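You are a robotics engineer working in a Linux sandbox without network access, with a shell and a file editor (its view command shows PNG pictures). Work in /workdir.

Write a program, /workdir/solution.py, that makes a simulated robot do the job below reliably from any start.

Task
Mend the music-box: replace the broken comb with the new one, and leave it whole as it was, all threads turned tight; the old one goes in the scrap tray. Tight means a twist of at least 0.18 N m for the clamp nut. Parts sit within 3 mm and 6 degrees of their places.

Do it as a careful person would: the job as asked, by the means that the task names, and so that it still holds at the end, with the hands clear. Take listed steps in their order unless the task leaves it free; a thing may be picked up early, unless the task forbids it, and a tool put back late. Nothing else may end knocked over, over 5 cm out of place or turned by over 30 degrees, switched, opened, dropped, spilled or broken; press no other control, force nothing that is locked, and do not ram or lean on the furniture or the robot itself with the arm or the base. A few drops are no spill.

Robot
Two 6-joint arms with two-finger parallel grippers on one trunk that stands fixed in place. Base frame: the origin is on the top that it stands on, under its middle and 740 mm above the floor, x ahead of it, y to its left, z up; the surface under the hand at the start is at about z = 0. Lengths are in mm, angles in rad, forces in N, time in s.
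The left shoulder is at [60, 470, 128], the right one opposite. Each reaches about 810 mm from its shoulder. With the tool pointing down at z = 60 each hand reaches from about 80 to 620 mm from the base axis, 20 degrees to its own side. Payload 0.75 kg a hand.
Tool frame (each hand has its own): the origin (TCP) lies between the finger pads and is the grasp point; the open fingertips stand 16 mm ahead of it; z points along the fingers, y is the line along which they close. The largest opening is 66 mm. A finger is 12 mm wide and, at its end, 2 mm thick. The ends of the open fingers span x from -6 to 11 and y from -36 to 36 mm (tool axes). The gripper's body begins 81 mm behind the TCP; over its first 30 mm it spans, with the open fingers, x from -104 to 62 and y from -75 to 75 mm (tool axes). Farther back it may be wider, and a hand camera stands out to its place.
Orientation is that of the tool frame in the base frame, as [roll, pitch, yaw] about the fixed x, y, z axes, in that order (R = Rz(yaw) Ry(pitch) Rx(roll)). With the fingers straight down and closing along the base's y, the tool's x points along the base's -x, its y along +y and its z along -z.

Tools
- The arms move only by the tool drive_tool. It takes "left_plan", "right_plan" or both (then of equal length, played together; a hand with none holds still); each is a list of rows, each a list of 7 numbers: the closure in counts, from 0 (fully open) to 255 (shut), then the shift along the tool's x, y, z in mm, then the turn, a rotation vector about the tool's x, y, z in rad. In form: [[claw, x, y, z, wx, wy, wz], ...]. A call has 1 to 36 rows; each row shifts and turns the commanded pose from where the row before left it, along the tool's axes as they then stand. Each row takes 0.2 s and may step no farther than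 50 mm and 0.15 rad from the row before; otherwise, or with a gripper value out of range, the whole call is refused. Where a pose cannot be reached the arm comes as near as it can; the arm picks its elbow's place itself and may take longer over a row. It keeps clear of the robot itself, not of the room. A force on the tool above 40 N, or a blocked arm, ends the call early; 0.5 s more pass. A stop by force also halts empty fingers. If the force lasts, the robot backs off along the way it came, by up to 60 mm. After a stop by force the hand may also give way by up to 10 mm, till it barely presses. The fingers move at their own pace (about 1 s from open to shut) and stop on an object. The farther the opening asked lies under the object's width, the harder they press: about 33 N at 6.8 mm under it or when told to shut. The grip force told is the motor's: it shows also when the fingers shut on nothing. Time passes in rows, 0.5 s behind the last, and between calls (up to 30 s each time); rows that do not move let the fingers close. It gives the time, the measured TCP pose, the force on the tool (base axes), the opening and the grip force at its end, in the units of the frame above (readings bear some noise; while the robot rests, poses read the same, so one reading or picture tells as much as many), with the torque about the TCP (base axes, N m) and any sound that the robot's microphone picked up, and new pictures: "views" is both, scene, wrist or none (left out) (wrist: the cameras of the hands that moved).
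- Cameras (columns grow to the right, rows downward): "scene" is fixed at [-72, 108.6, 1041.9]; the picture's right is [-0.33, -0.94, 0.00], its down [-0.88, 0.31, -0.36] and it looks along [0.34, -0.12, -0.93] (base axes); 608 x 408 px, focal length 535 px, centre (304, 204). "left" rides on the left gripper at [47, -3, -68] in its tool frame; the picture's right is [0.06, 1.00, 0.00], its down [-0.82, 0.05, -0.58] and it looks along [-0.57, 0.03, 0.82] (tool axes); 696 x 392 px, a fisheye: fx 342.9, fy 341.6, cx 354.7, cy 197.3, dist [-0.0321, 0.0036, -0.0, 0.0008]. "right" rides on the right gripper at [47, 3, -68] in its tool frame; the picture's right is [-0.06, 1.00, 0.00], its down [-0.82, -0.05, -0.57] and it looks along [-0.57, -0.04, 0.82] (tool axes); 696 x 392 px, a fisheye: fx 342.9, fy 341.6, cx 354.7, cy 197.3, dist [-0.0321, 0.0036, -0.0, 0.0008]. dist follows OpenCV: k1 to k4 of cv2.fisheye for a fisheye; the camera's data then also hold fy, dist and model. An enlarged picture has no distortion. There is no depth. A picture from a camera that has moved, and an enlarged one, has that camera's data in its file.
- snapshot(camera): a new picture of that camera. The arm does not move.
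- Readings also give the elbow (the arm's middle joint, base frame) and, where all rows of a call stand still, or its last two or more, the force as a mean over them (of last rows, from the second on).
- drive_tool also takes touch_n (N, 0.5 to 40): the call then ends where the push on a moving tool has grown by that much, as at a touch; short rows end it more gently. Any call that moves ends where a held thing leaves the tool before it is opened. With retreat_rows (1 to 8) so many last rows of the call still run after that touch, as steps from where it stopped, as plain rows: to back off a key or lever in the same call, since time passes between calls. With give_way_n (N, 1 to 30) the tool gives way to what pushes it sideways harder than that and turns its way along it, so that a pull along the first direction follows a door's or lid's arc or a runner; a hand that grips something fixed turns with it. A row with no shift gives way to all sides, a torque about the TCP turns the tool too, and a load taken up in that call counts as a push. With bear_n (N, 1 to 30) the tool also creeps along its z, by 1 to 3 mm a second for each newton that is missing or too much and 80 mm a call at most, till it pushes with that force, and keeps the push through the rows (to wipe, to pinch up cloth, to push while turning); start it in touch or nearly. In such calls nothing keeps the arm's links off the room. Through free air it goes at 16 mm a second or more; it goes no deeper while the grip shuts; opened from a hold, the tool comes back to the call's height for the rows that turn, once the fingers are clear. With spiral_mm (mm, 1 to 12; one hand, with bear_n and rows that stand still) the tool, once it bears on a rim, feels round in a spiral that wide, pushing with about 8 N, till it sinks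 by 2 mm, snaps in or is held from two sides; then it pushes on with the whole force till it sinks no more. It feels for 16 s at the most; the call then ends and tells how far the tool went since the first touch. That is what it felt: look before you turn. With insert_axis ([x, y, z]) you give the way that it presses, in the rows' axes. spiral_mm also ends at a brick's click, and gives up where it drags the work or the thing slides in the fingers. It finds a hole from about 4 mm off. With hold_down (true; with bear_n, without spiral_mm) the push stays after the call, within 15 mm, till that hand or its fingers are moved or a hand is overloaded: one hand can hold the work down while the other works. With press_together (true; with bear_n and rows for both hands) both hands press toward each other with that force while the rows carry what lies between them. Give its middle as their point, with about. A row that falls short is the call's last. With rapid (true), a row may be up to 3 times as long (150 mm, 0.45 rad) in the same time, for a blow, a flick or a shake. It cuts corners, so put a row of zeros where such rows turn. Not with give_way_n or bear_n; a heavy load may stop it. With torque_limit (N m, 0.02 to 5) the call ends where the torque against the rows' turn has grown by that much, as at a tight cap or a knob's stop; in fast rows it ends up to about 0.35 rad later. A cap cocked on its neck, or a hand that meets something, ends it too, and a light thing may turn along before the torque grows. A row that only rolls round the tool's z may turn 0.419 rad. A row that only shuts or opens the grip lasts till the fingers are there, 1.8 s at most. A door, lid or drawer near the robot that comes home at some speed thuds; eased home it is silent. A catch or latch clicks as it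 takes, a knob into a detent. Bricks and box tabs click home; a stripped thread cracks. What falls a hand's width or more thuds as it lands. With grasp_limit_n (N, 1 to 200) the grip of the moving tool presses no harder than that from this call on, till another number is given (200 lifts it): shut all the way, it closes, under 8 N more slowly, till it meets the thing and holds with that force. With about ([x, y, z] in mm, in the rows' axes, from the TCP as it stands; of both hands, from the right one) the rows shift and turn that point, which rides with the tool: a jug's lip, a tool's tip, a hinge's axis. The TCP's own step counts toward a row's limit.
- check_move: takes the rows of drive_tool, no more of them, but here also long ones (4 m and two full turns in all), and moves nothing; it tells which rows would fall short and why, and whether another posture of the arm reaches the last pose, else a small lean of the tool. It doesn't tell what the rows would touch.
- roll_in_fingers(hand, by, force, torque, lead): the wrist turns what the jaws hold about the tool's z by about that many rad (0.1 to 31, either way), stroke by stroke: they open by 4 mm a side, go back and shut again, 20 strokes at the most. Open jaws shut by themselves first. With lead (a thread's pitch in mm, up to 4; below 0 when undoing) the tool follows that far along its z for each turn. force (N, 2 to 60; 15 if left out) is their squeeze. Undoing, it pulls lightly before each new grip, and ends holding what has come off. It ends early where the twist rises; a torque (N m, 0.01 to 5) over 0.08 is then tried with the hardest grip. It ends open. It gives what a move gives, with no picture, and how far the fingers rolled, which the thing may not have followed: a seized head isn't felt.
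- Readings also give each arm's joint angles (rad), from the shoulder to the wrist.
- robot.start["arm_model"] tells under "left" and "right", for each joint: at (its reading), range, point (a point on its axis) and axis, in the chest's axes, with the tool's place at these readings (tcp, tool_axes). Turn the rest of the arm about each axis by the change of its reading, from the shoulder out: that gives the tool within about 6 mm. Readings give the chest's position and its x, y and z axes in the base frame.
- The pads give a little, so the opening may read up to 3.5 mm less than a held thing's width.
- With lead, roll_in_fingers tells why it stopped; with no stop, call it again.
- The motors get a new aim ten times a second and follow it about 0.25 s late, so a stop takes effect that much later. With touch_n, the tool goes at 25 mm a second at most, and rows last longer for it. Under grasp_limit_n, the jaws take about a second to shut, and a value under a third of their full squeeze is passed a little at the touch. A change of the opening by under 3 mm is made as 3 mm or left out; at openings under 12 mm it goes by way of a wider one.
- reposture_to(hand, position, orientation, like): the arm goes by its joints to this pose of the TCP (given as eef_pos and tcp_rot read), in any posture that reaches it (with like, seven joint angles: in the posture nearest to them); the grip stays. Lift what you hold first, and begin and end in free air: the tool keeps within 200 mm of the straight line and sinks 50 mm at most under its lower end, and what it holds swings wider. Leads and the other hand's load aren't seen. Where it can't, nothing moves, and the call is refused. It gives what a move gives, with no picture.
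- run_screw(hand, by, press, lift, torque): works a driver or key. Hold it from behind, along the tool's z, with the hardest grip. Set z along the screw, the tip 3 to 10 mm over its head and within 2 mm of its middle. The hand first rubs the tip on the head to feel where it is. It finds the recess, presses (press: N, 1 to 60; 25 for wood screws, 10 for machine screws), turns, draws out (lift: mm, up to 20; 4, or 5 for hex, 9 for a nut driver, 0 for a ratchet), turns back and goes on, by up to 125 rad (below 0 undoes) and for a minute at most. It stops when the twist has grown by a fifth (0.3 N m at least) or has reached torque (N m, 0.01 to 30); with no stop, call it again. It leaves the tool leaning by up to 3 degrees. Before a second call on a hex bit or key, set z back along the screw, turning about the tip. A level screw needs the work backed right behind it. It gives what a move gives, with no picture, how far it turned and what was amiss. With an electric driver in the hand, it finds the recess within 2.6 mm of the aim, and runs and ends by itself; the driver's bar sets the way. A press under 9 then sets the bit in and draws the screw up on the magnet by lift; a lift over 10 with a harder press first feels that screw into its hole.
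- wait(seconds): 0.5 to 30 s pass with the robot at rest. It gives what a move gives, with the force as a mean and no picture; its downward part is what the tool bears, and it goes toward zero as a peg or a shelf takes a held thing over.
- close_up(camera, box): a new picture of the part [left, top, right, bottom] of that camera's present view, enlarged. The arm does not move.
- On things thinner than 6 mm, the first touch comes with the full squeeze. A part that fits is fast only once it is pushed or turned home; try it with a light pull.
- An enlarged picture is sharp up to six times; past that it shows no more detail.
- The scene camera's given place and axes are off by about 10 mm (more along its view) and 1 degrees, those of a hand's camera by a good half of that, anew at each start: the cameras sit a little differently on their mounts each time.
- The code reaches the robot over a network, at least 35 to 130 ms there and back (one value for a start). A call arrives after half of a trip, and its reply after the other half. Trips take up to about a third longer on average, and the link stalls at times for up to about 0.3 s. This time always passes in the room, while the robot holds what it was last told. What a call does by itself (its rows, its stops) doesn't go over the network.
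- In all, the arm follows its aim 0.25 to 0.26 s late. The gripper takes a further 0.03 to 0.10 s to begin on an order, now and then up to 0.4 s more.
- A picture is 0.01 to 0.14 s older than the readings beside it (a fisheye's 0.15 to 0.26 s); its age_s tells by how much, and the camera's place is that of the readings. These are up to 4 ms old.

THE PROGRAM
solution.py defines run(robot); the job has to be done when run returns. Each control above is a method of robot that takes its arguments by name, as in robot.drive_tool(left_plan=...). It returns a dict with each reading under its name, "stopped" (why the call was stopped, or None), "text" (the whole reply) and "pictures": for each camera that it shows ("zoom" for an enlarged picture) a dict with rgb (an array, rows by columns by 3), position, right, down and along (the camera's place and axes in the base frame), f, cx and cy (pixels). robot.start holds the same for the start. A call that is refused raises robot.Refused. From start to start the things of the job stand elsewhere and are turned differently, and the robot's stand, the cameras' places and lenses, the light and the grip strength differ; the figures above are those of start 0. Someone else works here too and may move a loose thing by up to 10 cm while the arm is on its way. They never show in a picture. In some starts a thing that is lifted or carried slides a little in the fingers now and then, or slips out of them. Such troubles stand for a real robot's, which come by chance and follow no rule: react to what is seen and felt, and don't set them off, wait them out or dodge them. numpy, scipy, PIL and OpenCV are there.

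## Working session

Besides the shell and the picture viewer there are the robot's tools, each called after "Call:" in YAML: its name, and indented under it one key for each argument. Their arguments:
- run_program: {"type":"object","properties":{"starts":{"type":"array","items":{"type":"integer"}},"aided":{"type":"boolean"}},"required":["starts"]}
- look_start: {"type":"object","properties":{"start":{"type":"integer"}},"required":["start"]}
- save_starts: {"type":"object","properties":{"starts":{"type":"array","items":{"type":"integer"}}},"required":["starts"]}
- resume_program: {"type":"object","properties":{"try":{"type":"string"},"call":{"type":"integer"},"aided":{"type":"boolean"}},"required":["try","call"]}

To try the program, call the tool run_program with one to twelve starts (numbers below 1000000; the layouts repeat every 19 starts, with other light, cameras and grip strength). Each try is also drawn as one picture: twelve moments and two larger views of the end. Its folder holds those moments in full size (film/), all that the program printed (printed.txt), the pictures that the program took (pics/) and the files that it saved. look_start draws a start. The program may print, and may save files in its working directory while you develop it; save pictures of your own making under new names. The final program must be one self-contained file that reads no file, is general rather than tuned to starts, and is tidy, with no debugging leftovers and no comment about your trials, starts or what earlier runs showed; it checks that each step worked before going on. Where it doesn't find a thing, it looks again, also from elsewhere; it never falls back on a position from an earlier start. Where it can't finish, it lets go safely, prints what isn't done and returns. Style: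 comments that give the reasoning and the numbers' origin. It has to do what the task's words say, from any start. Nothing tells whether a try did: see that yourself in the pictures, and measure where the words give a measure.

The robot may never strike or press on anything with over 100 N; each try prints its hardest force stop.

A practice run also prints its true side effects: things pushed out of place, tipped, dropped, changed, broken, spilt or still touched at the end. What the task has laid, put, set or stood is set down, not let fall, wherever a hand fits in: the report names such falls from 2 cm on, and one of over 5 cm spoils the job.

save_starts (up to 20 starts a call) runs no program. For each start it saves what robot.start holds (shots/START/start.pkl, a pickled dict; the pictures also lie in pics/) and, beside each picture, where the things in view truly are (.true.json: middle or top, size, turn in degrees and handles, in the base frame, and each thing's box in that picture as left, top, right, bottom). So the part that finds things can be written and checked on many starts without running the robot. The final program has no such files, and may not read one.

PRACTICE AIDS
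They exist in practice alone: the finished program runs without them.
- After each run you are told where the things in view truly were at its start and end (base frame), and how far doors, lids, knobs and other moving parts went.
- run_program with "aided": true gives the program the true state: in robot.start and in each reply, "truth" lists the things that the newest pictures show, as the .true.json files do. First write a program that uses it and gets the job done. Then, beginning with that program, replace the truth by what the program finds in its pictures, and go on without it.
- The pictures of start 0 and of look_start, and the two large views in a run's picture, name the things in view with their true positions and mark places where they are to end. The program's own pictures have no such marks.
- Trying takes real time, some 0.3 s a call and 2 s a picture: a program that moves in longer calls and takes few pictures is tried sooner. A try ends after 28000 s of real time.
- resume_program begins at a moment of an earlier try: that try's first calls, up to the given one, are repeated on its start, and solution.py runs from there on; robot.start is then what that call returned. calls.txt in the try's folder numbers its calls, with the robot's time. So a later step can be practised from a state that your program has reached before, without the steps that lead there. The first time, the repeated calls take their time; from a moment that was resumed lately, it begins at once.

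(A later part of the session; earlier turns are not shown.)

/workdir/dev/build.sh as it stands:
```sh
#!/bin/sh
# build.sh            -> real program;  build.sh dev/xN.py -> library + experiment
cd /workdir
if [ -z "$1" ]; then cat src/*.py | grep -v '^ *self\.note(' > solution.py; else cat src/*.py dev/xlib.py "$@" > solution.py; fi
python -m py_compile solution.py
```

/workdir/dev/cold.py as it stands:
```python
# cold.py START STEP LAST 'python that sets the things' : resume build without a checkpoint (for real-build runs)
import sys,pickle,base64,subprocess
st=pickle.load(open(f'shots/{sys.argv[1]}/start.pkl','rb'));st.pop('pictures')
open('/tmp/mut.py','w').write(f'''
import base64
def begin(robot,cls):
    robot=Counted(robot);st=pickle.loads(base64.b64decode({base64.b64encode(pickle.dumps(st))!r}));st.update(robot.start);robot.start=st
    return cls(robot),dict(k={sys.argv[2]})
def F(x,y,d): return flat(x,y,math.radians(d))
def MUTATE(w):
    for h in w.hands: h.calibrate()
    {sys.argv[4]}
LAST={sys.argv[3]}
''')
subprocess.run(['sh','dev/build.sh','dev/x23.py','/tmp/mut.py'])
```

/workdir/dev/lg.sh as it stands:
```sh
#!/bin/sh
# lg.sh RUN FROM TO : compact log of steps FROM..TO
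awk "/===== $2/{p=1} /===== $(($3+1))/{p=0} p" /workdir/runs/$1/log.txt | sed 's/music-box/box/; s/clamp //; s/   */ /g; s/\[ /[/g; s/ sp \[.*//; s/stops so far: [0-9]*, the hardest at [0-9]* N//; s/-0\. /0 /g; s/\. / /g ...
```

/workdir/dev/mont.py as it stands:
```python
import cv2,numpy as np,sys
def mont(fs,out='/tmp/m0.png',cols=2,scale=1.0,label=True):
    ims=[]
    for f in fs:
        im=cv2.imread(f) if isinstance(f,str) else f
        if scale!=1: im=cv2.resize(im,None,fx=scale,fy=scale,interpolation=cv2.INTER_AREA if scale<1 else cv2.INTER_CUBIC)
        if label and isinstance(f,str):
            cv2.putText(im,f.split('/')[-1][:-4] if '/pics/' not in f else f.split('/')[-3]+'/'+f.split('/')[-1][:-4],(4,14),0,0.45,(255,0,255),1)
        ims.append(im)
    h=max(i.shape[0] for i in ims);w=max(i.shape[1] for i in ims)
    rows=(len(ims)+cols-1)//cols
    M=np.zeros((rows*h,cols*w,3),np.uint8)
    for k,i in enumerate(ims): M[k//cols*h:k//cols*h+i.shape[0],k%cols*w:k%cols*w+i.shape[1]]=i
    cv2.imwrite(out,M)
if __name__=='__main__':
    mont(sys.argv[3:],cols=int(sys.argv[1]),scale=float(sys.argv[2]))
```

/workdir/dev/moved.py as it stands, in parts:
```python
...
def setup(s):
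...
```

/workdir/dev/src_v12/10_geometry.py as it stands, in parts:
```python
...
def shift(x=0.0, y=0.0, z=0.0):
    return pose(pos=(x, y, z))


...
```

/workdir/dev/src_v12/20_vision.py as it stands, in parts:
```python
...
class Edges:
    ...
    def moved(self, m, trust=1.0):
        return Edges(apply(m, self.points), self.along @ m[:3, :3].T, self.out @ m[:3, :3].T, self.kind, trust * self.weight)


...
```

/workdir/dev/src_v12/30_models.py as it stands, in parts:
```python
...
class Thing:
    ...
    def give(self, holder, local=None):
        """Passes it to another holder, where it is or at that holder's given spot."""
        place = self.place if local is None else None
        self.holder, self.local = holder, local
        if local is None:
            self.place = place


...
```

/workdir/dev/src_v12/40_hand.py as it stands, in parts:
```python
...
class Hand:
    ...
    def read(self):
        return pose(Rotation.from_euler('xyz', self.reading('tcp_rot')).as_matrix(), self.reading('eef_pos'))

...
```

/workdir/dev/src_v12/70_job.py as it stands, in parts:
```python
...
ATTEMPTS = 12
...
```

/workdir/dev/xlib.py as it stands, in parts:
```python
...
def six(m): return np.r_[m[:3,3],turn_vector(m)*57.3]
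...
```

```bash
cd /workdir && python dev/mont.py 2 1 runs/078_start159/pics/{482,485,488,497}_left.png; cat dev/x23.py | head -50; cat dev/one.py
```

```text
import traceback,builtins
def run(robot):
    w,X=begin(robot,Job);steps=w.steps()
    def p(*a):
        builtins.print(f'[{k}@{w.left.robot.n}]',*a);log('!!!!',*a)
        if sys.exc_info()[0] not in(None,Trouble): log(traceback.format_exc());builtins.print('   ^^^ BUG')
    globals()['print']=p
    try:
        k=X.get('k',0)
        if 'MUTATE' in globals(): MUTATE(w)
        for k,(name,step) in enumerate(steps):
            if k<X.get('k',0): continue
            if k>globals().get('LAST',9): break
            if any(t.lost_by for t in w.things): w.persist(w.recover,lambda:None)
            checkpoint(str(k),w,k=k);log('=====',k,name)
            if not w.persist(step,w.recover): print('GAVE UP');break
            tr(w.left,'comb','bar','nut','box')
        else: print('DONE')
        w.persist(w.withdraw,w.free_hands)
    except Exception as e:
        print('CRASH',repr(e));log(traceback.format_exc())
    finally: dump()
exec(open('/workdir/dev/dv.py').read())
def some(run,ks):
    M=pickle.load(open(f'runs/{run}/meta.pkl','rb'));out=[]
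    for k in ks:
        x=M[k];v=View(x['pic'],x['camera']);v.clear=np.unpackbits(x['clear'])[:v.clear.size].reshape(v.clear.shape);x['view']=v;out.append(x)
    return out
class FH:
    def __init__(s,tool): s.place=s.tool=tool
def things_of(x):
    box,tray=Box(),Tray();T=[box,tray,Comb('broken comb','rust',LESS_RED|DARKER),Comb('new comb','steel',WARMER|DARKER),Bar(),Nut(-1),Nut(1)]
    W={None:None,'tray':tray,'box':box,'left':FH(x['tool']),'right':FH(x['tool'])}
    for t,(h,l,s,g,*e) in zip(T,x['things']):
        t.holder=W[h];t.local=l
        if e and isinstance(t,Part): t.lie(e[0])
    return T
if __name__=='__main__':
    ims=[]
    for k,x in zip(sys.argv[2:],some(sys.argv[1],list(map(int,sys.argv[2:])))):
        T=things_of(x)
        ims.append(draw(x['view'],[(model_of(T[i],T),p) for i,p,s in x['fits']],1,text=f"#{k} "+' '.join(f'{s:.2f}' for _,_,s in x['fits'])))
    mont(ims,cols=2)
```

View /tmp/m0.png

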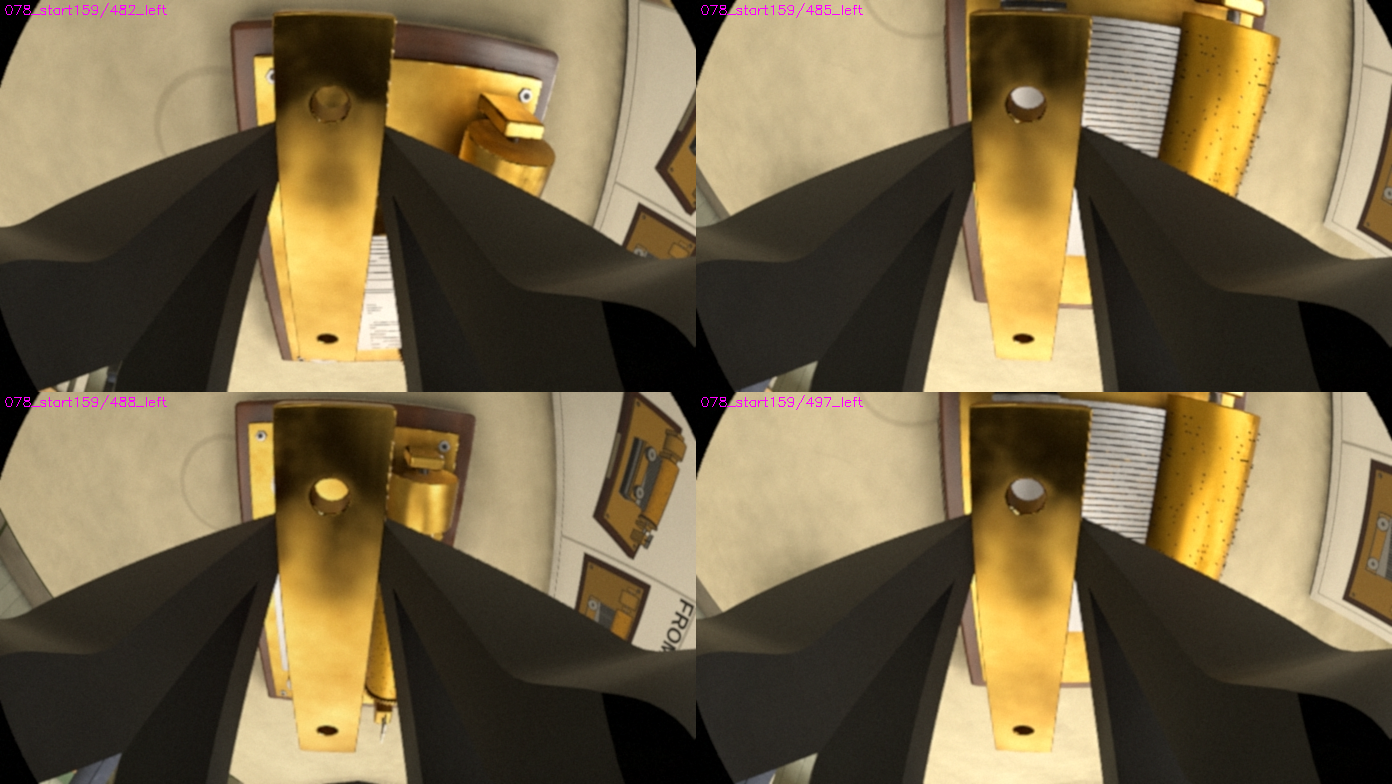

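Call:
save_starts:
  starts: [159]

```text
shots/159: start.pkl, pics/000_scene.true.json, pics/000_right.true.json, pics/000_left.true.json
```

```bash
cd /workdir && sed -n 452,462p runs/078_start159/calls.txt; python - <<'EOF'
exec(open('dev/moved.py').read().split("if __name__")[0])
w=setup(159);print(six(w.bar.place).round(),six(w.box.place).round())
EOF
grep -n "def note" -A45 dev/xlib.py | head -80
```

```text
452 687.5 s snapshot
453 690.5 s drive_tool
454 691.6 s wait
455 691.7 s snapshot
456 695.4 s drive_tool
457 696.5 s wait
458 696.6 s snapshot
459 699.6 s drive_tool
460 700.7 s wait
461 700.8 s snapshot
462 704.7 s drive_tool
[ 150.  160.    0.   -0.   -0. -115.] [ 241.   16.    0.   -0.   -0. -115.]
```

```bash
cd /workdir && cat src/20_vision.py
```

```text
# ---------------------------------------------------------------- pictures and edge fitting

# What changes from the inside of an edge to its outside. Kinds can be combined with |.
LIGHTER, LESS_YELLOW, WARMER, LESS_RED, DARKER, YELLOWER, COOLER, REDDER = (1 << k for k in range(8))
ANY = 255


class Edges:
    """Points on a thing's edges, in its own frame, each with a direction out of the thing across that edge."""

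    def __init__(self, points=(), along=(), out=(), kind=(), weight=()):
        self.points, self.along, self.out = (np.reshape(a, (-1, 3)).astype(float) for a in (points, along, out))
        self.kind = np.array(kind, int)
        self.weight = np.array(weight, float)

    def columns(self):
        return self.points, self.along, self.out, self.kind, self.weight

    def __len__(self):
        return len(self.kind)

    def __add__(self, other):
        return Edges(*(np.concatenate(pair) for pair in zip(self.columns(), other.columns())))

    def __getitem__(self, chosen):
        return Edges(*(column[chosen] for column in self.columns()))

    def moved(self, m, trust=1.0):
        return Edges(apply(m, self.points), self.along @ m[:3, :3].T, self.out @ m[:3, :3].T, self.kind, trust * self.weight)


def line(a, b, out, kind, pitch=4.0, weight=1.0):
    a, b = np.array(a, float), np.array(b, float)
    n = max(1, int(round(np.linalg.norm(b - a) / pitch)))
    part = (np.arange(n)[:, None] + 0.5) / n
    return Edges(a + (b - a) * part, [unit(b - a)] * n, [out] * n, [kind] * n, [weight] * n)


def ring(x, y, z, radius, kind, n=24, weight=1.0):
    angle = np.arange(n) * 2 * math.pi / n
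    out = np.column_stack([np.cos(angle), np.sin(angle), np.zeros(n)])
    return Edges([x, y, z] + radius * out, np.cross([0, 0, 1], out), out, [kind] * n, [weight] * n)


def upright(x, y, z0, z1, radius, eye, kind, pitch=2.0, weight=1.0):
    """The two sides of an upright rod."""
    side = unit([y - eye[1], eye[0] - x, 0])
    one, other = (line([x, y, z0] + radius * out, [x, y, z1] + radius * out, out, kind, pitch, weight) for out in (side, -side))
    return one + other


def outline(block, eye, kind, pitch=4.0, weight=1.0, rounding=0.0, top=False):
    """The outline of a block (x0, x1, y0, y1, z0, z1) seen from above, or with top the rim of its top face.

    A side that faces the eye ends in its lower edge, any other in its upper one.
    """
    edges = Edges()
    margin = rounding + 1.0
    for axis in (0, 1):
        other = 1 - axis
        for sign, place in ((-1, block[2 * axis]), (1, block[2 * axis + 1])):
            lower = (eye[axis] - place) * sign > 0 and not top
            a, out = np.zeros(3), np.zeros(3)
            out[axis] = sign
            a[axis] = place - sign * rounding
            a[2] = block[4] + rounding if lower else block[5] - rounding
            sight = a - eye
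            sight[other] = 0
            across = unit(out - unit(sight) * (out @ unit(sight)))
            a += rounding * across
            b = a.copy()
            a[other], b[other] = block[2 * other] + margin, block[2 * other + 1] - margin
            edges += line(a, b, across, kind, pitch, weight)
    return edges


def behind(points, eye, blocks):
    """Which points a block hides from the eye (slab test along each line of sight)."""
    hidden = np.zeros(len(points), bool)
    sight = eye - points
    sight = np.where(np.abs(sight) < 1e-9, 1e-9, sight)
    for block in blocks:
        a, b = (np.array(block[0::2]) - points) / sight, (np.array(block[1::2]) - points) / sight
        enter, leave = np.minimum(a, b).max(1), np.maximum(a, b).min(1)
        hidden |= (enter < leave) & (leave > 0.01) & (enter < 1)
    return hidden


def clarity(step, kind):
    """From 0 to 1: how clearly these steps in a picture's layers are those of edges of these kinds."""
    best = np.zeros(step.shape[:-1], np.float32)
    for k in range(8):
        wanted = kind & (1 << k) > 0
        if np.any(wanted):
            best = np.maximum(best, step[..., k % 4] * np.float32(wanted if k < 4 else -1 * wanted))
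    return np.minimum(best, 1)


class View:
    """One picture, with the camera's pose as far as it is known."""

    def __init__(self, picture, camera=None):
        self.picture = picture
        if camera is None:
            axes = np.column_stack([picture['right'], picture['down'], picture['along']])
            camera = pose(Rotation.from_matrix(axes).as_matrix(), picture['position'])
        self.camera = camera
        self.smooth(0.7)
        self.clear = np.zeros(self.rgb.shape[:2], np.uint8)
        self.clear[3:-3, 3:-3] = 1
        if picture.get('model') == 'fisheye':
            # The lens leaves the picture's corners black.
            rows, columns = np.indices(self.clear.shape)
            self.clear[np.hypot(columns - picture['cx'], rows - picture['cy']) > 335] = 0

    def smooth(self, blur):
        self.rgb = cv2.GaussianBlur(self.picture['rgb'].astype(np.float32), (0, 0), blur)
        r, g, b = cv2.split(self.rgb)
        total = r + g + b + 30
        # One layer for each kind of edge, scaled so that a step of 1 is a clear one.
        self.layers = cv2.merge([np.log(total) / 0.2, (b - g) / total / 0.08, (r - b) / total / 0.08, (g - r) / total / 0.08])
        return self

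    def pixels(self, points):
        """Where points in the camera's frame fall in the picture."""
        c = self.picture
        if c.get('model') == 'fisheye':
            radius = np.hypot(points[..., 0], points[..., 1]) + 1e-9
            angle = np.minimum(np.arctan2(radius, points[..., 2]), 1.5)
            scale = angle * np.polyval([*c['dist'][::-1], 1], angle ** 2) / radius
        else:
            scale = 1 / np.maximum(points[..., 2], 1e-3)
        return np.stack([c['cx'] + c['f'] * scale * points[..., 0],
                         c['cy'] + c.get('fy', c['f']) * scale * points[..., 1]], -1)

    def seen(self, place, points):
        return self.pixels(apply(inverse(self.camera) @ place, points))

    def eye(self, place):
        return (inverse(place) @ self.camera)[:3, 3]

    @staticmethod
    def sample(image, pixels, nearest=False):
        grid = pixels.reshape(len(pixels), -1, 2).astype(np.float32)
        values = cv2.remap(image, grid, None, cv2.INTER_NEAREST if nearest else cv2.INTER_LINEAR)
        return values.reshape(pixels.shape[:-1] + image.shape[2:])

    def shade(self, place, points):
        """What most of these points of a thing look like.

        On the layers' scale, steel has a warmth of 1.1 at the most and the other things 2.2 or more. Of that warmth,
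        yellow makes up nothing on the tray, 0.3 to 0.4 on rust and over 0.6 on brass.
        """
        pixels = self.seen(place, points)
        shown = self.shows(pixels)
        if not shown.any():
            return None
        _, blue, warmth, _ = np.median(self.sample(self.layers, pixels)[shown], 0)
        return 'steel' if warmth < 1.5 else 'red' if -blue < 0.2 * warmth else 'rust' if -blue < 0.52 * warmth else 'brass'

    def shows(self, pixels):
        return self.sample(self.clear, pixels, nearest=True) > 0

    def cover(self, polygon, margin):
        """Marks a part of the picture as hidden."""
        corners = [np.round(np.clip(polygon, -3000, 3000)).astype(np.int32)]
        cv2.fillPoly(self.clear, corners, 0)
        cv2.polylines(self.clear, corners, True, 0, 2 * margin + 1)

    def copy(self):
        view = copy.copy(self)
        view.clear = self.clear.copy()
        return view

    def without(self, place, blocks):
        """The same view with a thing's blocks marked as hidden."""
        view = self.copy()
        for block in blocks:
            # The fisheye bends straight edges, so a long block is covered piece by piece.
            cuts = np.linspace(block[0], block[1], 5)
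            for piece in zip(cuts, cuts[1:]):
                corners = self.seen(place, list(itertools.product(piece, block[2:4], block[4:])))
                view.cover(cv2.convexHull(corners.astype(np.float32))[:, 0], 4)
        return view

    def visible(self, place, model):
        edges = model(self.eye(place))
        return edges[self.shows(self.seen(place, edges.points))] if len(edges) else edges

    def trace(self, place, edges):
        """The edge points' pixels and the outward normals there."""
        at = self.seen(place, edges.points)
        along = unit(self.seen(place, edges.points + 0.1 * edges.along) - at)
        normal = np.stack([-along[:, 1], along[:, 0]], -1)
        outward = self.seen(place, edges.points + 0.1 * edges.out) - at
        return at, normal * np.sign((normal * outward).sum(-1, keepdims=True))

    def contrast(self, at, normal, kind, span):
        step = self.sample(self.layers, at + span * normal) - self.sample(self.layers, at - span * normal)
        return clarity(step, np.reshape(kind, (-1,) + (1,) * (at.ndim - 2)))

    def find_edges(self, at, normal, kind, reach):
        """How far along its normal each point's edge lies (px), and whether one was found."""
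        offsets = np.arange(-reach - 1, reach + 1.01, 0.5)
        grid = at[:, None] + offsets[None, :, None] * normal[:, None]
        normals = normal[:, None]
        inside, outside = (self.sample(self.rgb, grid + side * normals) for side in (-0.75, 0.75))
        slope = np.linalg.norm(outside - inside, axis=-1)
        peak = np.zeros_like(slope, bool)
        peak[:, 2:-2] = (slope[:, 2:-2] >= slope[:, 1:-3]) & (slope[:, 2:-2] > slope[:, 3:-1])
        # A slope of 7 grey levels stands out of the grain; among clear edges the nearer one is preferred.
        worth = self.contrast(grid, normals, kind, 2.0) * peak * (slope > 7) * self.shows(grid)
        best = (worth * slope ** 0.5 * np.exp(-0.5 * (offsets / reach) ** 2)).argmax(1).clip(2, len(offsets) - 3)
        rows = np.arange(len(at))
        before, here, after = (slope[rows, best + k] for k in (-1, 0, 1))
        fine = np.clip(0.25 * (before - after) / np.minimum(before - 2 * here + after, -1e-6), -0.3, 0.3)
        return offsets[best] + fine, worth[rows, best] > 0.35


class Fit:
    """A thing's pose as fitted to pictures; share is the part of its visible edge points that were found."""

    def __init__(self, place, share=0.0, count=0, spread=(math.inf,) * 6):
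        self.place, self.share, self.count, self.spread = place, share, count, np.array(spread)

    @property
    def score(self):
        """The share, marked down where little of the thing is in view."""
        return self.share * self.count / (self.count + 12)


def best_of(fits):
    return max(fits, key=lambda f: f.score)


def fit(sightings, guess, doubt, reaches=(6, 4, 3, 2, 1.5), start=None, pivot=(0, 0, 0)):
    """Fits a thing's edges to pictures by reweighted least squares, looking ever less far (px) for them.

    sightings are pairs of a view and a model; model(eye) gives the edges seen from that point. doubt is how far
    the guess may be off: shifts along the thing's own axes, and turns about them at the pivot.
    """
    doubt = np.array(doubt, float)
    nudges = np.diag([0.01] * 3 + [1e-4] * 3)
    place = guess if start is None else start
    there = shift(*pivot)
    back = inverse(there)
    for reach in reaches:
        rows = []
        for view, model in sightings:
            edges = view.visible(place, model)
            if len(edges):
                at, normal = view.trace(place, edges)
                slopes = [((view.seen(place @ there @ twist(n) @ back, edges.points) - at) * normal).sum(1) / n.sum()
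                          for n in nudges]
                rows.append(np.column_stack([*view.find_edges(at, normal, edges.kind, reach), edges.weight, *slopes]))
        if sum(map(len, rows)) < 8:
            return Fit(place)
        rows = np.concatenate(rows)
        offset, found, worth, slopes = rows[:, 0], rows[:, 1], rows[:, 2], rows[:, 3:]
        away = as_twist(inverse(guess @ there) @ place @ there)
        miss = offset
        for _ in range(5):
            # An edge point is good to about 0.7 px; one that lies far off the others belongs to something else.
            weight = worth * found / (1 + (miss / (0.35 * reach)) ** 2) ** 2 / 0.7 ** 2
            normal_matrix = slopes.T @ (weight[:, None] * slopes) + np.diag(doubt ** -2)
            step = np.linalg.solve(normal_matrix, slopes.T @ (weight * offset) - away / doubt ** 2)
            miss = offset - slopes @ step
        place = place @ there @ twist(step) @ back
    good = found * (np.abs(miss) < reach / 1.5)
    return Fit(place, worth @ good / worth.sum(), int(good.sum()), np.sqrt(np.diag(np.linalg.inv(normal_matrix))))


def search(view, model, guess, shifts, span, most=3):
    """The likeliest places of a thing, best first, among these shifts of the guess along its own axes."""
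    edges = model(view.eye(guess))
    if not len(edges):
        return []
    normal = view.trace(guess, edges)[1]
    at = view.seen(guess, edges.points[:, None] + shifts[None])
    weight = view.shows(at) * edges.weight[:, None]
    score = (view.contrast(at, normal[:, None], edges.kind, span) * weight).sum(0) / (weight.sum(0) + 20)
    best = []
    for _ in range(most):
        k = score.argmax()
        best.append((score[k], guess @ shift(*shifts[k])))
        score[np.linalg.norm(shifts - shifts[k], axis=1) < 4] = -1
    return best


def lattice(reach, step):
    """All shifts within these reaches along x, y and z, at these steps."""
    axes = [np.arange(-(r // s), r // s + 1) * s for r, s in zip(reach, step)]
    return np.stack(np.meshgrid(*axes), -1).reshape(-1, 3)


def scan(view, model, centre, reach, headings, step, most=4):
    """The likeliest level places of a thing within reach of a point, at these headings, best first.

    The picture is redrawn as seen from above, once for each height at which the thing has edges. Moving the thing
    is then the same as sliding these maps.
    """
    eye = view.camera[:3, 3]
    slope, rung = (eye - centre)[:2] / (eye - centre)[2], 1.4 * step
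    turns = [flat(*centre[:2], heading, centre[2]) for heading in headings]
    outlines = [model(apply(inverse(place), eye)).moved(pose(place[:3, :3])) for place in turns]
    outlines = [edges[::len(edges) // 200 + 1] for edges in outlines]
    inner = np.ceil(np.broadcast_to(reach, 2) / step).astype(int)
    rim = int(max(np.abs(edges.points[:, :2]).max() for edges in outlines) / step) + 1
    xs, ys = np.meshgrid(*(centre[k] + step * np.arange(-inner[k] - rim, inner[k] + rim + 1) for k in (0, 1)), indexing='ij')

    @functools.cache
    def redrawn(height):
        pixels = view.seen(np.eye(4), np.stack([xs, ys, np.full_like(xs, centre[2] + height)], -1))
        return view.sample(view.layers, pixels), cv2.erode(view.shows(pixels).astype(np.float32), np.ones((3, 3)))

    @functools.cache
    def edge_map(height, way, kind):
        layers, shown = redrawn(height)
        return clarity(np.roll(layers, (-way[0], -way[1]), (0, 1)) - np.roll(layers, way, (0, 1)), kind) * shown

    found = []
    for place, edges in zip(turns, outlines):
        total, weights = np.zeros((2, *(2 * inner + 1)), np.float32)
        cells = np.round(edges.points[:, :2] / step).astype(int) + rim
        along, out = (v[:, :2] - v[:, 2:] * slope for v in (edges.along, edges.out))
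        across = unit(along[:, ::-1] * [1, -1])
        ways = np.round(1.6 * across * np.sign((across * out).sum(1, keepdims=True))).astype(int)
        heights = np.round(edges.points[:, 2] / rung) * rung
        for (i, j), z, way, kind, weight in zip(cells, heights, ways, edges.kind, edges.weight):
            window = np.s_[i:i + total.shape[0], j:j + total.shape[1]]
            total += weight * edge_map(z, tuple(way), kind)[window]
            weights += weight * redrawn(z)[1][window]
        # A thing that is mostly out of sight counts for less.
        score = total / (0.8 * weights + 0.2 * edges.weight.sum())
        peaks = np.argwhere(score == cv2.dilate(score, np.ones((7, 7))))
        for cell in peaks[np.argsort(-score[tuple(peaks.T)])[:most]]:
            found.append((score[tuple(cell)], shift(*(cell - inner) * step) @ place))
    best, alike = [], np.repeat([4 * step, 0.2], 3)
    for score, place in sorted(found, key=lambda f: -f[0]):
        if len(best) < most and all(np.linalg.norm(as_twist(inverse(other) @ place) / alike) > 1 for _, other in best):
            best.append((score, place))
    return best
```

```bash
cd /workdir && cat > /tmp/set159.txt <<'EOF'
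w.box.local=F(240,18,-115);w.box.seen_by=w.hands[1];w.tray.local=F(280,338,-96);w.new.give(w.box,w.new.seat);w.bar.give(None,F(150,160,-115));w.bar.seen_by=w.hands[0];w.old.give(w.tray,shift(z=4));[n.give(w.box,n.rest) for n in w.nuts];globals().update(ATTEMPTS=2)
EOF
python dev/cold.py 159 6 6 "$(cat /tmp/set159.txt)"
```

```text
(no output)
```

Call:
resume_program:
  try: "078_start159"
  call: 455
  aided: true

```text
start 159: the program ran to its end; ended at 775 s after 64 calls; force stops 0; side effects: none; picture: runs/080_start159/film.png
truly, at the start (base frame, mm): musical box middle [241.0, 16.0, 40.0], turned -115.0 degrees; new comb middle [289.0, -271.0, 5.0], turned -109.0 degrees; clamp bar middle [208.0, 32.0, 56.0], turned -115.0 degrees; clamp nut middle [226.0, 70.0, 67.0], turned -115.0 degrees; clamp nut middle [191.0, -6.0, 67.0], turned -115.0 degrees; broken comb middle [228.0, 23.0, 47.0], turned -115.0 degrees; scrap tray inside top [280.0, 338.0, 4.0], turned -96.0 degrees; leaflet middle [532.0, 56.0, 133.0], turned -99.0 degrees; scrap tray middle [280.0, 338.0, 13.0], turned -96.0 degrees
truly, at the end (base frame, mm): musical box middle [241.0, 16.0, 40.0], turned -115.0 degrees; new comb middle [227.0, 22.0, 46.0], turned -115.0 degrees; clamp bar middle [232.0, 27.0, 54.0], turned -115.0 degrees; clamp nut middle [250.0, 118.0, 33.0], turned -14.0 degrees; clamp nut middle [168.0, -55.0, 33.0], turned 166.0 degrees; broken comb middle [279.0, 345.0, 9.0], turned 84.0 degrees; scrap tray middle [280.0, 338.0, 13.0], turned -96.0 degrees
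[6@28] Trouble: the clamp bar is not where it was.
[6@61] Trouble: the jaws shut to 0.0 mm on the clamp bar.
[6@61] GAVE UP
```

```bash
cd /workdir && sh dev/lg.sh 080_start159 6 6 | head -40
```

```text
===== 6 put back the bar
 #4 t=706 see l bar 0.00 n=0 d [0 0 0 0 0 0.] tcp [-24 2 148.5]
 #5 t=709 see l bar 0.00 n=0 d [0 0 0 0 0 0.] tcp [-26.2 -0.8 196.3]
 #6 t=712 see l bar 0.00 n=0 d [0 0 0 0 0 0.] tcp [-66.3 -3.2 203.6]
 #7 t=715 see l bar 0.00 n=0 d [0 0 0 0 0 0.] tcp [36.3 29.1 203.4]
 #8 t=718 see l bar 0.00 n=0 d [0 0 0 0 0 0.] tcp [8.2 -60.6 195.1]
!!!! Trouble: the bar is not where it was.
 #9 t=723 see l box 0.72 n=401 d [-9.2 -0.2 0.4 -0.5 2 0.2] tcp [-126.7 -147.2 203.2]
 #9 fallen l bar | 0.66 p0 [198 35 59.] h67 t9 | 0.66 p0 [198 35 59.] h-113 t9 | 0.64 p0 [198 37 60.] h-113 t9
 #10 t=729 see l box 0.74 n=285 d [1.6 -0.8 -1.5 0.1 -0.3 0.3] tcp [-31.4 -44.1 172.5]
 #10 fallen l bar | 0.61 p0 [207 33 62.] h-115 t7 | 0.61 p0 [192 54 50.] h65 t2 | 0.61 p0 [192 54 50.] h-115 t2
 #11 t=733 see l box 0.80 n=338 d [0.2 -0.1 -0.1 0 0.1 -0.1] tcp [-31.2 -44 171.5]
 #11 t=733 part l bar 0.63 n=81 [-6.4 -1.3 10.4 -4 7.2 0.3]
 #12 t=736 see l box 0.63 n=220 d [-1 1.4 3.6 -0.2 0.3 0.1] tcp [-30 -33.3 131.4]
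 #12 t=736 part l bar 0.54 n=75 [-3.5 0.1 7.1 -5.4 8.5 -0.6]
 #13 t=741 see l box 0.63 n=237 d [2.6 -0.4 -0.5 0 0.3 -0.2] tcp [-23.7 -33.5 93.4]
 #13 t=741 part l bar 0.51 n=72 [-0.7 -0.1 3.1 -6.3 6.9 -1 ]
 #14 t=746 see l box 0.67 n=278 d [-2.4 0 0.3 0 -0.3 0.1] tcp [-27.4 -34 90.9]
 #14 t=746 part l bar 0.59 n=64 [-0.8 -0.3 2.4 -7 7.2 -1 ]
 #15 t=751 see l box 0.69 n=280 d [-0.5 0 0.1 -0.1 -0.1 0 ] tcp [-25 -34.8 90.1]
 #15 t=751 part l bar 0.60 n=65 [-0.7 -0.2 2.3 -7.3 7.2 -1 ]
 #16 t=755 see l box 0.67 n=261 d [-0.1 0.3 0.1 0 0 0 ] tcp [-24 -32 92.1]
 #16 t=755 part l bar 0.62 n=67 [-0.7 0 2.5 -8.2 7.3 -1.2]
 down bar [-0.87 1.13 -3.02 -1.57 -0.52 -0.34] F [1.6 -2.5 8.5] T [0.26 0.08 0.01] z 78.1
 let go bar [0.12 -0.43 -0.65] F [-1.3 3 0.3] T [0.04 -0.11 -0.02] z 78.1
 let go bar [0.08 -1.57 0.48] F [4.1 -5.2 7.5] T [0.14 0.07 0.04] z 77.1
 let go bar [-0.89 -3.63 -3.05] F [-1.9 5.1 -3.7] T [-0.24 -0.19 -0.06] z 80.7
 gone bar [2.15 -2.75 -27.59] F [0.8 -2.5 -7 ] T [-0.28 -0.03 0 ] z 105.2
!!!! Trouble: the jaws shut to 0.0 mm on the bar.
!!!! GAVE UP
```

```bash
cd /workdir && python - <<'EOF'
import json,glob,numpy as np
fs=sorted(glob.glob('runs/078_start159/pics/*.json'),key=lambda f:int(f.split('/')[-1].split('_')[0]))[3:]
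sn=[(int(l.split()[0]),float(l.split()[1])) for l in open('runs/078_start159/calls.txt') if 'snapshot' in l]
print(len(fs),len(sn))
for f,s in zip(fs,sn):
    n=int(f.split('/')[-1].split('_')[0])
    if 440<=n<=490: print(f.split('/')[-1],s)
EOF
```

```text
424 424
441_right.json (395, 605.2)
444_right.json (398, 609.0)
447_right.json (401, 617.4)
455_right.json (408, 625.5)
460_left.json (413, 637.1)
463_left.json (416, 639.8)
466_left.json (419, 643.9)
469_left.json (422, 648.1)
476_left.json (428, 653.6)
479_left.json (431, 657.2)
482_left.json (434, 661.3)
485_left.json (437, 665.6)
488_left.json (440, 669.8)
```

```bash
cd /workdir; python dev/cold.py 159 6 6 "$(cat /tmp/set159.txt)"
```

```text
(no output)
```

Call:
resume_program:
  try: "078_start159"
  call: 408
  aided: true

```text
start 159: the program ran to its end; ended at 830 s after 146 calls; force stops 0; side effects: none; picture: runs/081_start159/film.png
truly, at the start (base frame, mm): musical box middle [241.0, 16.0, 40.0], turned -115.0 degrees; new comb middle [289.0, -271.0, 5.0], turned -109.0 degrees; clamp bar middle [208.0, 32.0, 56.0], turned -115.0 degrees; clamp nut middle [226.0, 70.0, 67.0], turned -115.0 degrees; clamp nut middle [191.0, -6.0, 67.0], turned -115.0 degrees; broken comb middle [228.0, 23.0, 47.0], turned -115.0 degrees; scrap tray inside top [280.0, 338.0, 4.0], turned -96.0 degrees; leaflet middle [532.0, 56.0, 133.0], turned -99.0 degrees; scrap tray middle [280.0, 338.0, 13.0], turned -96.0 degrees
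truly, at the end (base frame, mm): musical box middle [241.0, 16.0, 40.0], turned -115.0 degrees; new comb middle [228.0, 21.0, 47.0], turned -115.0 degrees; clamp bar middle [138.0, 219.0, 4.0], turned -120.0 degrees; clamp nut middle [250.0, 118.0, 33.0], turned -14.0 degrees; clamp nut middle [168.0, -55.0, 33.0], turned 166.0 degrees; broken comb middle [279.0, 345.0, 9.0], turned 84.0 degrees; scrap tray middle [280.0, 338.0, 13.0], turned -96.0 degrees
[6@108] Trouble: the left hand does not get to the music-box.
[6@143] Trouble: the clamp bar has slipped out of the left hand.
[6@143] GAVE UP
```

```bash
cd /workdir && sed 's/music-box/box/; s/clamp //; s/   */ /g; s/\[ /[/g' runs/081_start159/log.txt | grep -E "#(1[0-9]|[89]) |slipped" | cut -c1-190 | head -30;  sh dev/lg.sh 081_start159 6 6 | tail -22
```

```text
 #8 t=663 held l bar 0.80 n=95 [-0.6 0.1 -0.3 0.3 -0.6 0.3] gap 21.4
 #9 t=667 held l bar 0.78 n=93 [-0.7 -0.1 -0.2 -0.5 -0.6 0.2] gap 21.4
 #10 t=671 held l bar 0.75 n=90 [-0.6 0. 0.4 0.4 -1.1 0.4] gap 21.4
 #10 t=671 see l box 0.52 n=39 d [-3.5 -12.5 9.3 -1.2 1. -0.6] tcp [-121.5 -50.1 128.3] sp [0.36 2.51 1.36]
 #11 t=675 held l bar 0.56 n=70 [-0.6 0.1 0.3 -0.3 -1. 0.2] gap 21.4
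 #11 t=675 see l box 0.78 n=66 d [-3.5 -6.2 -2.3 -0.2 0. -0.9] tcp [-129.2 -5.3 189.8] sp [1.85 1.97 0.33]
 #12 t=680 held l bar 0.61 n=75 [-0.6 -0.1 0.3 -0.4 -0.9 0.4] gap 21.4
 #12 t=680 see l box 0.67 n=34 d [-4.3 -0.5 -1.9 1.9 -1.2 0.1] tcp [-29.8 -34.5 128.5] sp [0.82 1.44 2.88]
 #13 t=684 held l bar 0.70 n=85 [-0.6 0.2 0.1 -0. -0.8 0.2] gap 21.4
 #13 t=684 see l box 0.75 n=76 d [0. -0.1 -0.3 -0. -0. -0. ] tcp [-124. -0.7 189.5] sp [0.8 0.83 0.34]
 #14 t=689 held l bar 0.61 n=75 [-0.6 0.1 0.4 0.6 -1.1 0.4] gap 21.4
 #14 t=689 see l box 0.43 n=20 d [1.1 2.5 -0.8 0.7 -0.1 -0.2] tcp [-25.7 -31.9 130.9] sp [4.81 2.62 4.11]
 #15 t=694 held l bar 0.74 n=90 [-0.7 -0.1 0.1 -1. -0.8 0.2] gap 21.4
 #15 t=694 see l box 0.70 n=92 d [-0.9 0.4 0. -0.2 -0.5 0.3] tcp [-124.6 3.2 188.9] sp [0.52 0.71 0.3 ]
 #16 t=698 held l bar 0.58 n=72 [-0.6 -0. 0.2 0. -1. 0.4] gap 21.4
 #16 t=698 see l box 0.56 n=24 d [-3.5 3.4 0.7 0.6 -0.4 -0.2] tcp [-29.8 -32.5 133.1] sp [0.92 3.05 3.58]
 #17 t=703 held l bar 0.69 n=84 [-0.6 0. -0. -0.6 -0.8 0.3] gap 21.4
 #17 t=703 see l box 0.71 n=80 d [-0.4 0. -0.1 0. -0.2 0. ] tcp [-123.7 1. 186.2] sp [0.41 0.76 0.29]
 #18 t=707 held l bar 0.57 n=71 [-0.6 0.1 0. 0.4 -0.8 0.5] gap 21.4
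 #18 t=707 see l box 0.65 n=28 d [-10.7 3.8 4. 0.7 -0.8 -0. ] tcp [-36.3 -33.9 136.1] sp [0.72 2.98 3.59]
 #19 t=712 held l bar 0.64 n=78 [-0.5 0.1 0.7 0.5 -1.5 0. ] gap 21.4
 #19 t=712 see l box 0.72 n=75 d [-0.3 0.1 -0. 0.1 0. 0. ] tcp [-126.2 1.9 190.4] sp [0.56 0.79 0.3 ]
!!!! Trouble: the bar has slipped out of the left hand.
 #33 t=773 held l bar 0.78 n=93 [0.8 0.1 -0.8 -0.2 -6.6 0 ] gap 21.4
 #33 t=773 see l box 0.78 n=99 d [0.1 0 0.1 -0.1 0.1 0.1] tcp [-123.2 2.6 190.4]
!!!! Trouble: the left hand does not get to the box.
 [110 drive_tool] stopped in row 26 (left hand): TOUCH; CP now lies on the row's line, as far along as the tool got
 set down bar [-0.13] F [-0.8 1.4 -2.5] T [-0.23 -0.24 0.04] z 18.7
 let go bar [-0.09 -4.79 -0.27] F [-4.2 5.1 7.1] T [0.07 -0.07 0.12] z 18.9
 let go bar [0.44 4.15 -0.79] F [2 -2.9 -3 ] T [0.23 0.27 0.01] z 19.5
 let go bar [1.89 -0.18 -2.57] F [0.3 -0.3 -8.7] T [-0.23 -0.19 0 ] z 21.0
 gone bar [-4.23 -1.35 -33.46] F [0 -1.2 -6.7] T [-0.24 -0.08 0.07] z 52.4
 #34 t=793 see l bar 0.82 n=102 d [-0.7 -0.7 1.6 0 0.2 0.2] tcp [-27.8 -2.6 54.3]
 #35 t=796 see l bar 0.88 n=108 d [1.6 -0.4 2.2 -0.2 0.6 0.8] tcp [-25.2 -0.6 155.9]
 #36 t=799 see l bar 0.00 n=1 d [4.2 -5.5 3.6 -0.5 -0.7 -1.1] tcp [-20.3 -3.9 72.5]
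 #37 t=803 see l bar 0.85 n=69 d [40.2 52 6.4 0 -0.1 4.4] tcp [14.7 51.8 196.5]
 #38 t=806 see l bar 0.76 n=95 d [0 0.2 -6.9 -0.8 0.1 -0.6] tcp [-24.4 3.8 63.7]
 #39 t=810 see l bar 0.77 n=103 d [0.4 0.3 -1.3 0 -0.3 0 ] tcp [-25.8 0.4 30.2]
 down bar [-2.41 1.1 -1.23 0.22 -0.21 0.17] F [-0.1 -2.8 8.4] T [0.3 -0.08 -0.02] z 19.2
 #40 t=816 held l bar 0.82 n=93 [-1.7 0.3 -0.4 0.7 -0.7 -0.5] gap 21.4
 unhook bar [-181.54 -184.43 0.97 -97.86 -191.65 0.54 1.19] F [1.4 -6 -5.9] T [0.31 0.02 -0.04] z 19.3
 #41 t=820 held l bar 0.76 n=87 [-1.7 0.3 -0.4 0.9 -0.8 -0.5] gap 21.4
 [143 drive_tool] stopped in row 4 (left hand): the held thing left the tool; CP is now the measured one
!!!! Trouble: the bar has slipped out of the left hand.
!!!! GAVE UP
```

```bash
cd /workdir && python dev/one.py 081_start159 12 14 16 18 && sed -n '/^class Box/,/^class Tray/p' src/30_models.py && sed -n '/^def model_of/,/^$/p' src/30_models.py
```

```text
class Box(Thing):
    blocks = [BED, *WORKS]

    def __init__(self):
        super().__init__('music-box')
        self.bulk = [*self.blocks, WOOD, PLATE, *STUDS]

    def edges(self, eye):
        edges = outline(WOOD, eye, LIGHTER, 6, rounding=3.7) + outline(PLATE, eye, LESS_YELLOW, 6)
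        edges += outline(BED, eye, WARMER, weight=0.6)
        for end in (-1, 1):
            for side in (-1, 1):
                edges += ring(end * SCREW_X, side * SCREW_Y, SCREW_TOP, 1.6, LIGHTER, 8)
            edges += upright(end * STUD_X, STUD_Y, BED[5] + 1, STUD_TOP - 1.5, STUD_RADIUS, eye, ANY)
            edges += ring(end * STUD_X, STUD_Y, STUD_TOP, STUD_TIP, ANY, 8)
        return edges


class Tray(Thing):
def model_of(thing, things):
    """A thing's edges with those of the parts on it, less what it and its neighbours hide."""
    root = thing.holder if isinstance(thing.holder, Thing) else thing
    family = [(other, other.local if other.holder is thing else inverse(thing.place) @ other.place)
              for other in things if other is not thing and root in (other, other.holder) and not other.lost_by]
    # A nut's edges already leave out what it hides of itself.
    family += [] if isinstance(thing, Nut) else [(thing, np.eye(4))]
```

View /tmp/m0.png

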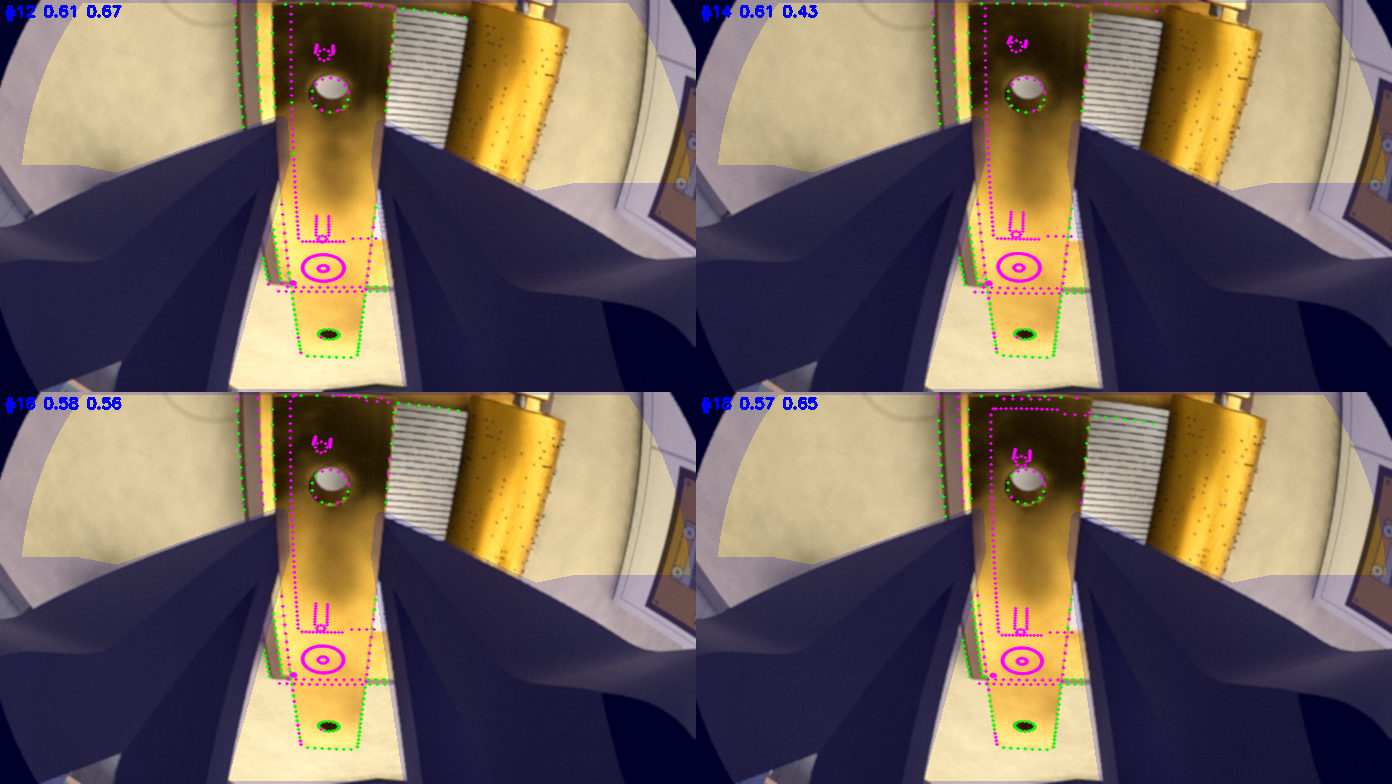

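```bash
cd /workdir && grep -n "WORKS\|^BED\|^WOOD\|^PLATE" src/30_models.py | head; for r in runs/058_* runs/059_*; do echo -n "$(basename $r): "; awk '/===== 6/{p=1} /===== 7/{p=0} p' $r/log.txt | grep -E "see . music-box" | sed -n 1,4p | sed -E 's/.*see (.) music-box +([0-9.]+) n=([0-9]+).*tcp \[ *([-0-9.]+) +([-0-9.]+) +([-0-9.]+) *\] sp \[ *([0-9.]+) +([0-9.]+) +([0-9.]+) *\]/\1 n\3 x\4 z\6 (\7 \8 \9)|/' | tr '\n' ' '; echo; done | cut -c1-200
```

```text
7:WOOD = (-149.3, 149.3, -79.3, 79.3, 0.4, 21.2)
8:PLATE = (-134.3, 134.3, -67.0, 67.0, 22.0, 26.2)
9:BED = (-61.8, 61.8, -48.9, -22.3, 26.2, 42.0)
10:WORKS = [(-116, 73, 17, 64, 27, 70), (-126, 120, 31, 53, 27, 62), (88, 126, 32, 52, 62, 82)]
104:    blocks = [BED, *WORKS]
058_start100: r n150 x122.6 z117.8 (0.17 0.63 0.44)| r n64 x24.6 z122.7 (0.35 0.57 1.42)| r n64 x23.6 z94.5 (0.13 0.38 0.74)| r n49 x29.2 z88.7 (0.25 0.36 0.79)| 
058_start101: r n81 x122. z118.1 (0.21 0.81 0.59)| r n61 x27.6 z122.2 (0.31 0.67 1.12)| r n74 x25.7 z95.8 (0.13 0.25 0.61)| r n70 x26.3 z90.7 (0.13 0.31 0.56)| 
058_start102: l n82 x-121.4 z118.3 (0.17 0.72 0.49)| l n50 x-28.8 z121.5 (0.31 0.78 0.98)| l n60 x-23.5 z93.7 (0.12 0.34 0.54)| l n48 x-26.6 z90.5 (0.14 0.4 0.55)| 
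058_start103: l n101 x-124.1 z116.2 (0.21 0.69 0.52)| l n123 x-31.3 z200.4 (0.97 0.69 0.34)| l n56 x-17.8 z124.4 (0.36 0.61 0.98)| l n48 x-28.2 z90.1 (0.2 0.42 1.03)| 
058_start104: r n94 x119.5 z119. (0.26 0.82 0.51)| r n56 x28.6 z120.9 (0.36 0.76 1.68)| r n53 x25.9 z94.8 (0.14 0.46 1.13)| r n41 x26.6 z87.3 (0.21 0.4 0.88)| 
058_start105: l n73 x-130. z125. (0.29 0.91 0.63)| l n65 x-11.9 z186.2 (2.57 0.98 4.19)| l n27 x-21.5 z115.9 (0.64 0.92 2.02)| l n32 x-27.3 z99.2 (0.37 0.57 1.18)| 
058_start106: r n76 x119.6 z121.3 (0.21 0.62 0.44)| r n30 x33.4 z119.4 (0.34 0.75 1.48)| r n40 x20.2 z92.6 (0.27 0.42 1.17)| r n44 x26. z82.6 (0.18 0.32 0.88)| 
058_start107: l n101 x-128.8 z129.6 (0.24 0.96 0.68)| l n35 x-35.3 z120.2 (0.38 1.02 1.48)| l n35 x-22.4 z92.2 (0.21 0.92 0.93)| l n50 x-27.8 z196.7 (1.74 2.17 3.66)| 
058_start108: l n77 x-113.6 z120.4 (0.22 0.73 0.52)| l n47 x-23.9 z118.7 (0.28 0.64 0.93)| l n53 x-23.8 z93.3 (0.14 0.4 0.78)| l n42 x-25. z87.8 (0.17 0.44 0.73)| 
058_start109: r n143 x116.8 z114.1 (0.19 0.63 0.44)| r n41 x29.2 z121.5 (0.4 0.77 1.13)| r n63 x23. z95.4 (0.16 0.37 0.62)| r n57 x24.8 z90. (0.19 0.32 0.59)| 
059_start110: l n93 x-115.1 z120.7 (0.17 0.75 0.35)| l n40 x-25.8 z121.5 (0.36 0.63 1.)| l n56 x-26. z78.4 (0.13 0.37 0.74)| l n49 x-27.6 z95.3 (0.19 0.58 0.6)| 
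059_start111: r n98 x119.9 z118.2 (0.19 0.76 0.44)| r n35 x24.3 z119.7 (0.54 0.76 2.15)| r n53 x23.9 z92.8 (0.19 0.42 1.12)| r n41 x25.3 z91.4 (0.19 0.38 0.74)| 
059_start112: r n115 x118.3 z119.2 (0.2 1.03 0.52)| r n33 x28. z119.4 (0.4 2.25 1.48)| r n49 x21.6 z93.2 (0.19 0.5 1.06)| r n51 x27.5 z86.1 (0.14 0.44 0.67)| 
059_start113: 
059_start114: r n153 x121. z116.3 (0.16 0.68 0.44)| r n48 x21.2 z121.4 (0.5 0.74 2.02)| r n53 x25.2 z95. (0.18 0.45 1.17)| r n42 x27. z90.3 (0.43 0.36 0.78)| 
059_start115: l n144 x-128.2 z122.6 (0.21 0.72 0.63)| l n52 x-24.9 z118.9 (0.36 1.35 1.17)| l n62 x-24.4 z95.1 (0.12 0.4 0.62)| l n42 x-26.8 z90.8 (0.16 0.55 0.67)| 
059_start116: l n132 x-119.8 z112.4 (0.17 0.55 0.46)| l n51 x-24.7 z123.5 (0.38 1.22 1.21)| l n55 x-20.8 z94.6 (0.15 0.66 0.68)| l n44 x-26.1 z89.2 (0.14 0.49 0.63)| 
059_start117: r n207 x122.3 z111.8 (0.17 0.45 0.29)| r n46 x23. z121.6 (0.61 0.99 2.15)| r n59 x25. z95.3 (0.17 0.5 1.15)| r n55 x24.1 z90.7 (0.16 0.42 0.69)| 
059_start118: r n181 x121.9 z113.3 (0.16 0.49 0.34)| r n56 x23.1 z128.3 (0.41 0.62 1.23)| r n63 x23.9 z92.4 (0.16 0.38 0.56)| r n55 x25.7 z89.3 (0.15 0.38 0.58)| 
059_start124: l n63 x-135.9 z119.5 (0.48 2.03 1.21)| l n108 x-122.3 z188.6 (1.09 1.58 0.42)| l n61 x-29.3 z132.4 (0.34 1.53 1.25)| l n57 x-24.3 z93.3 (0.14 0.71 0.87)| 
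059_start128: r n228 x114.8 z112.8 (0.16 0.46 0.33)| r n44 x27.9 z123.2 (0.48 1.19 1.18)| r n63 x20.2 z96.4 (0.17 0.43 0.75)| r n52 x25.6 z92.4 (0.23 0.36 0.62)| 
059_start129: l n79 x-114. z126.6 (0.2 1.16 0.44)| l n47 x-24. z115.7 (0.49 1.02 2.08)| l n38 x-25.8 z92.7 (0.37 0.64 1.14)| l n41 x-26.1 z91.2 (0.19 0.49 0.78)| 
```

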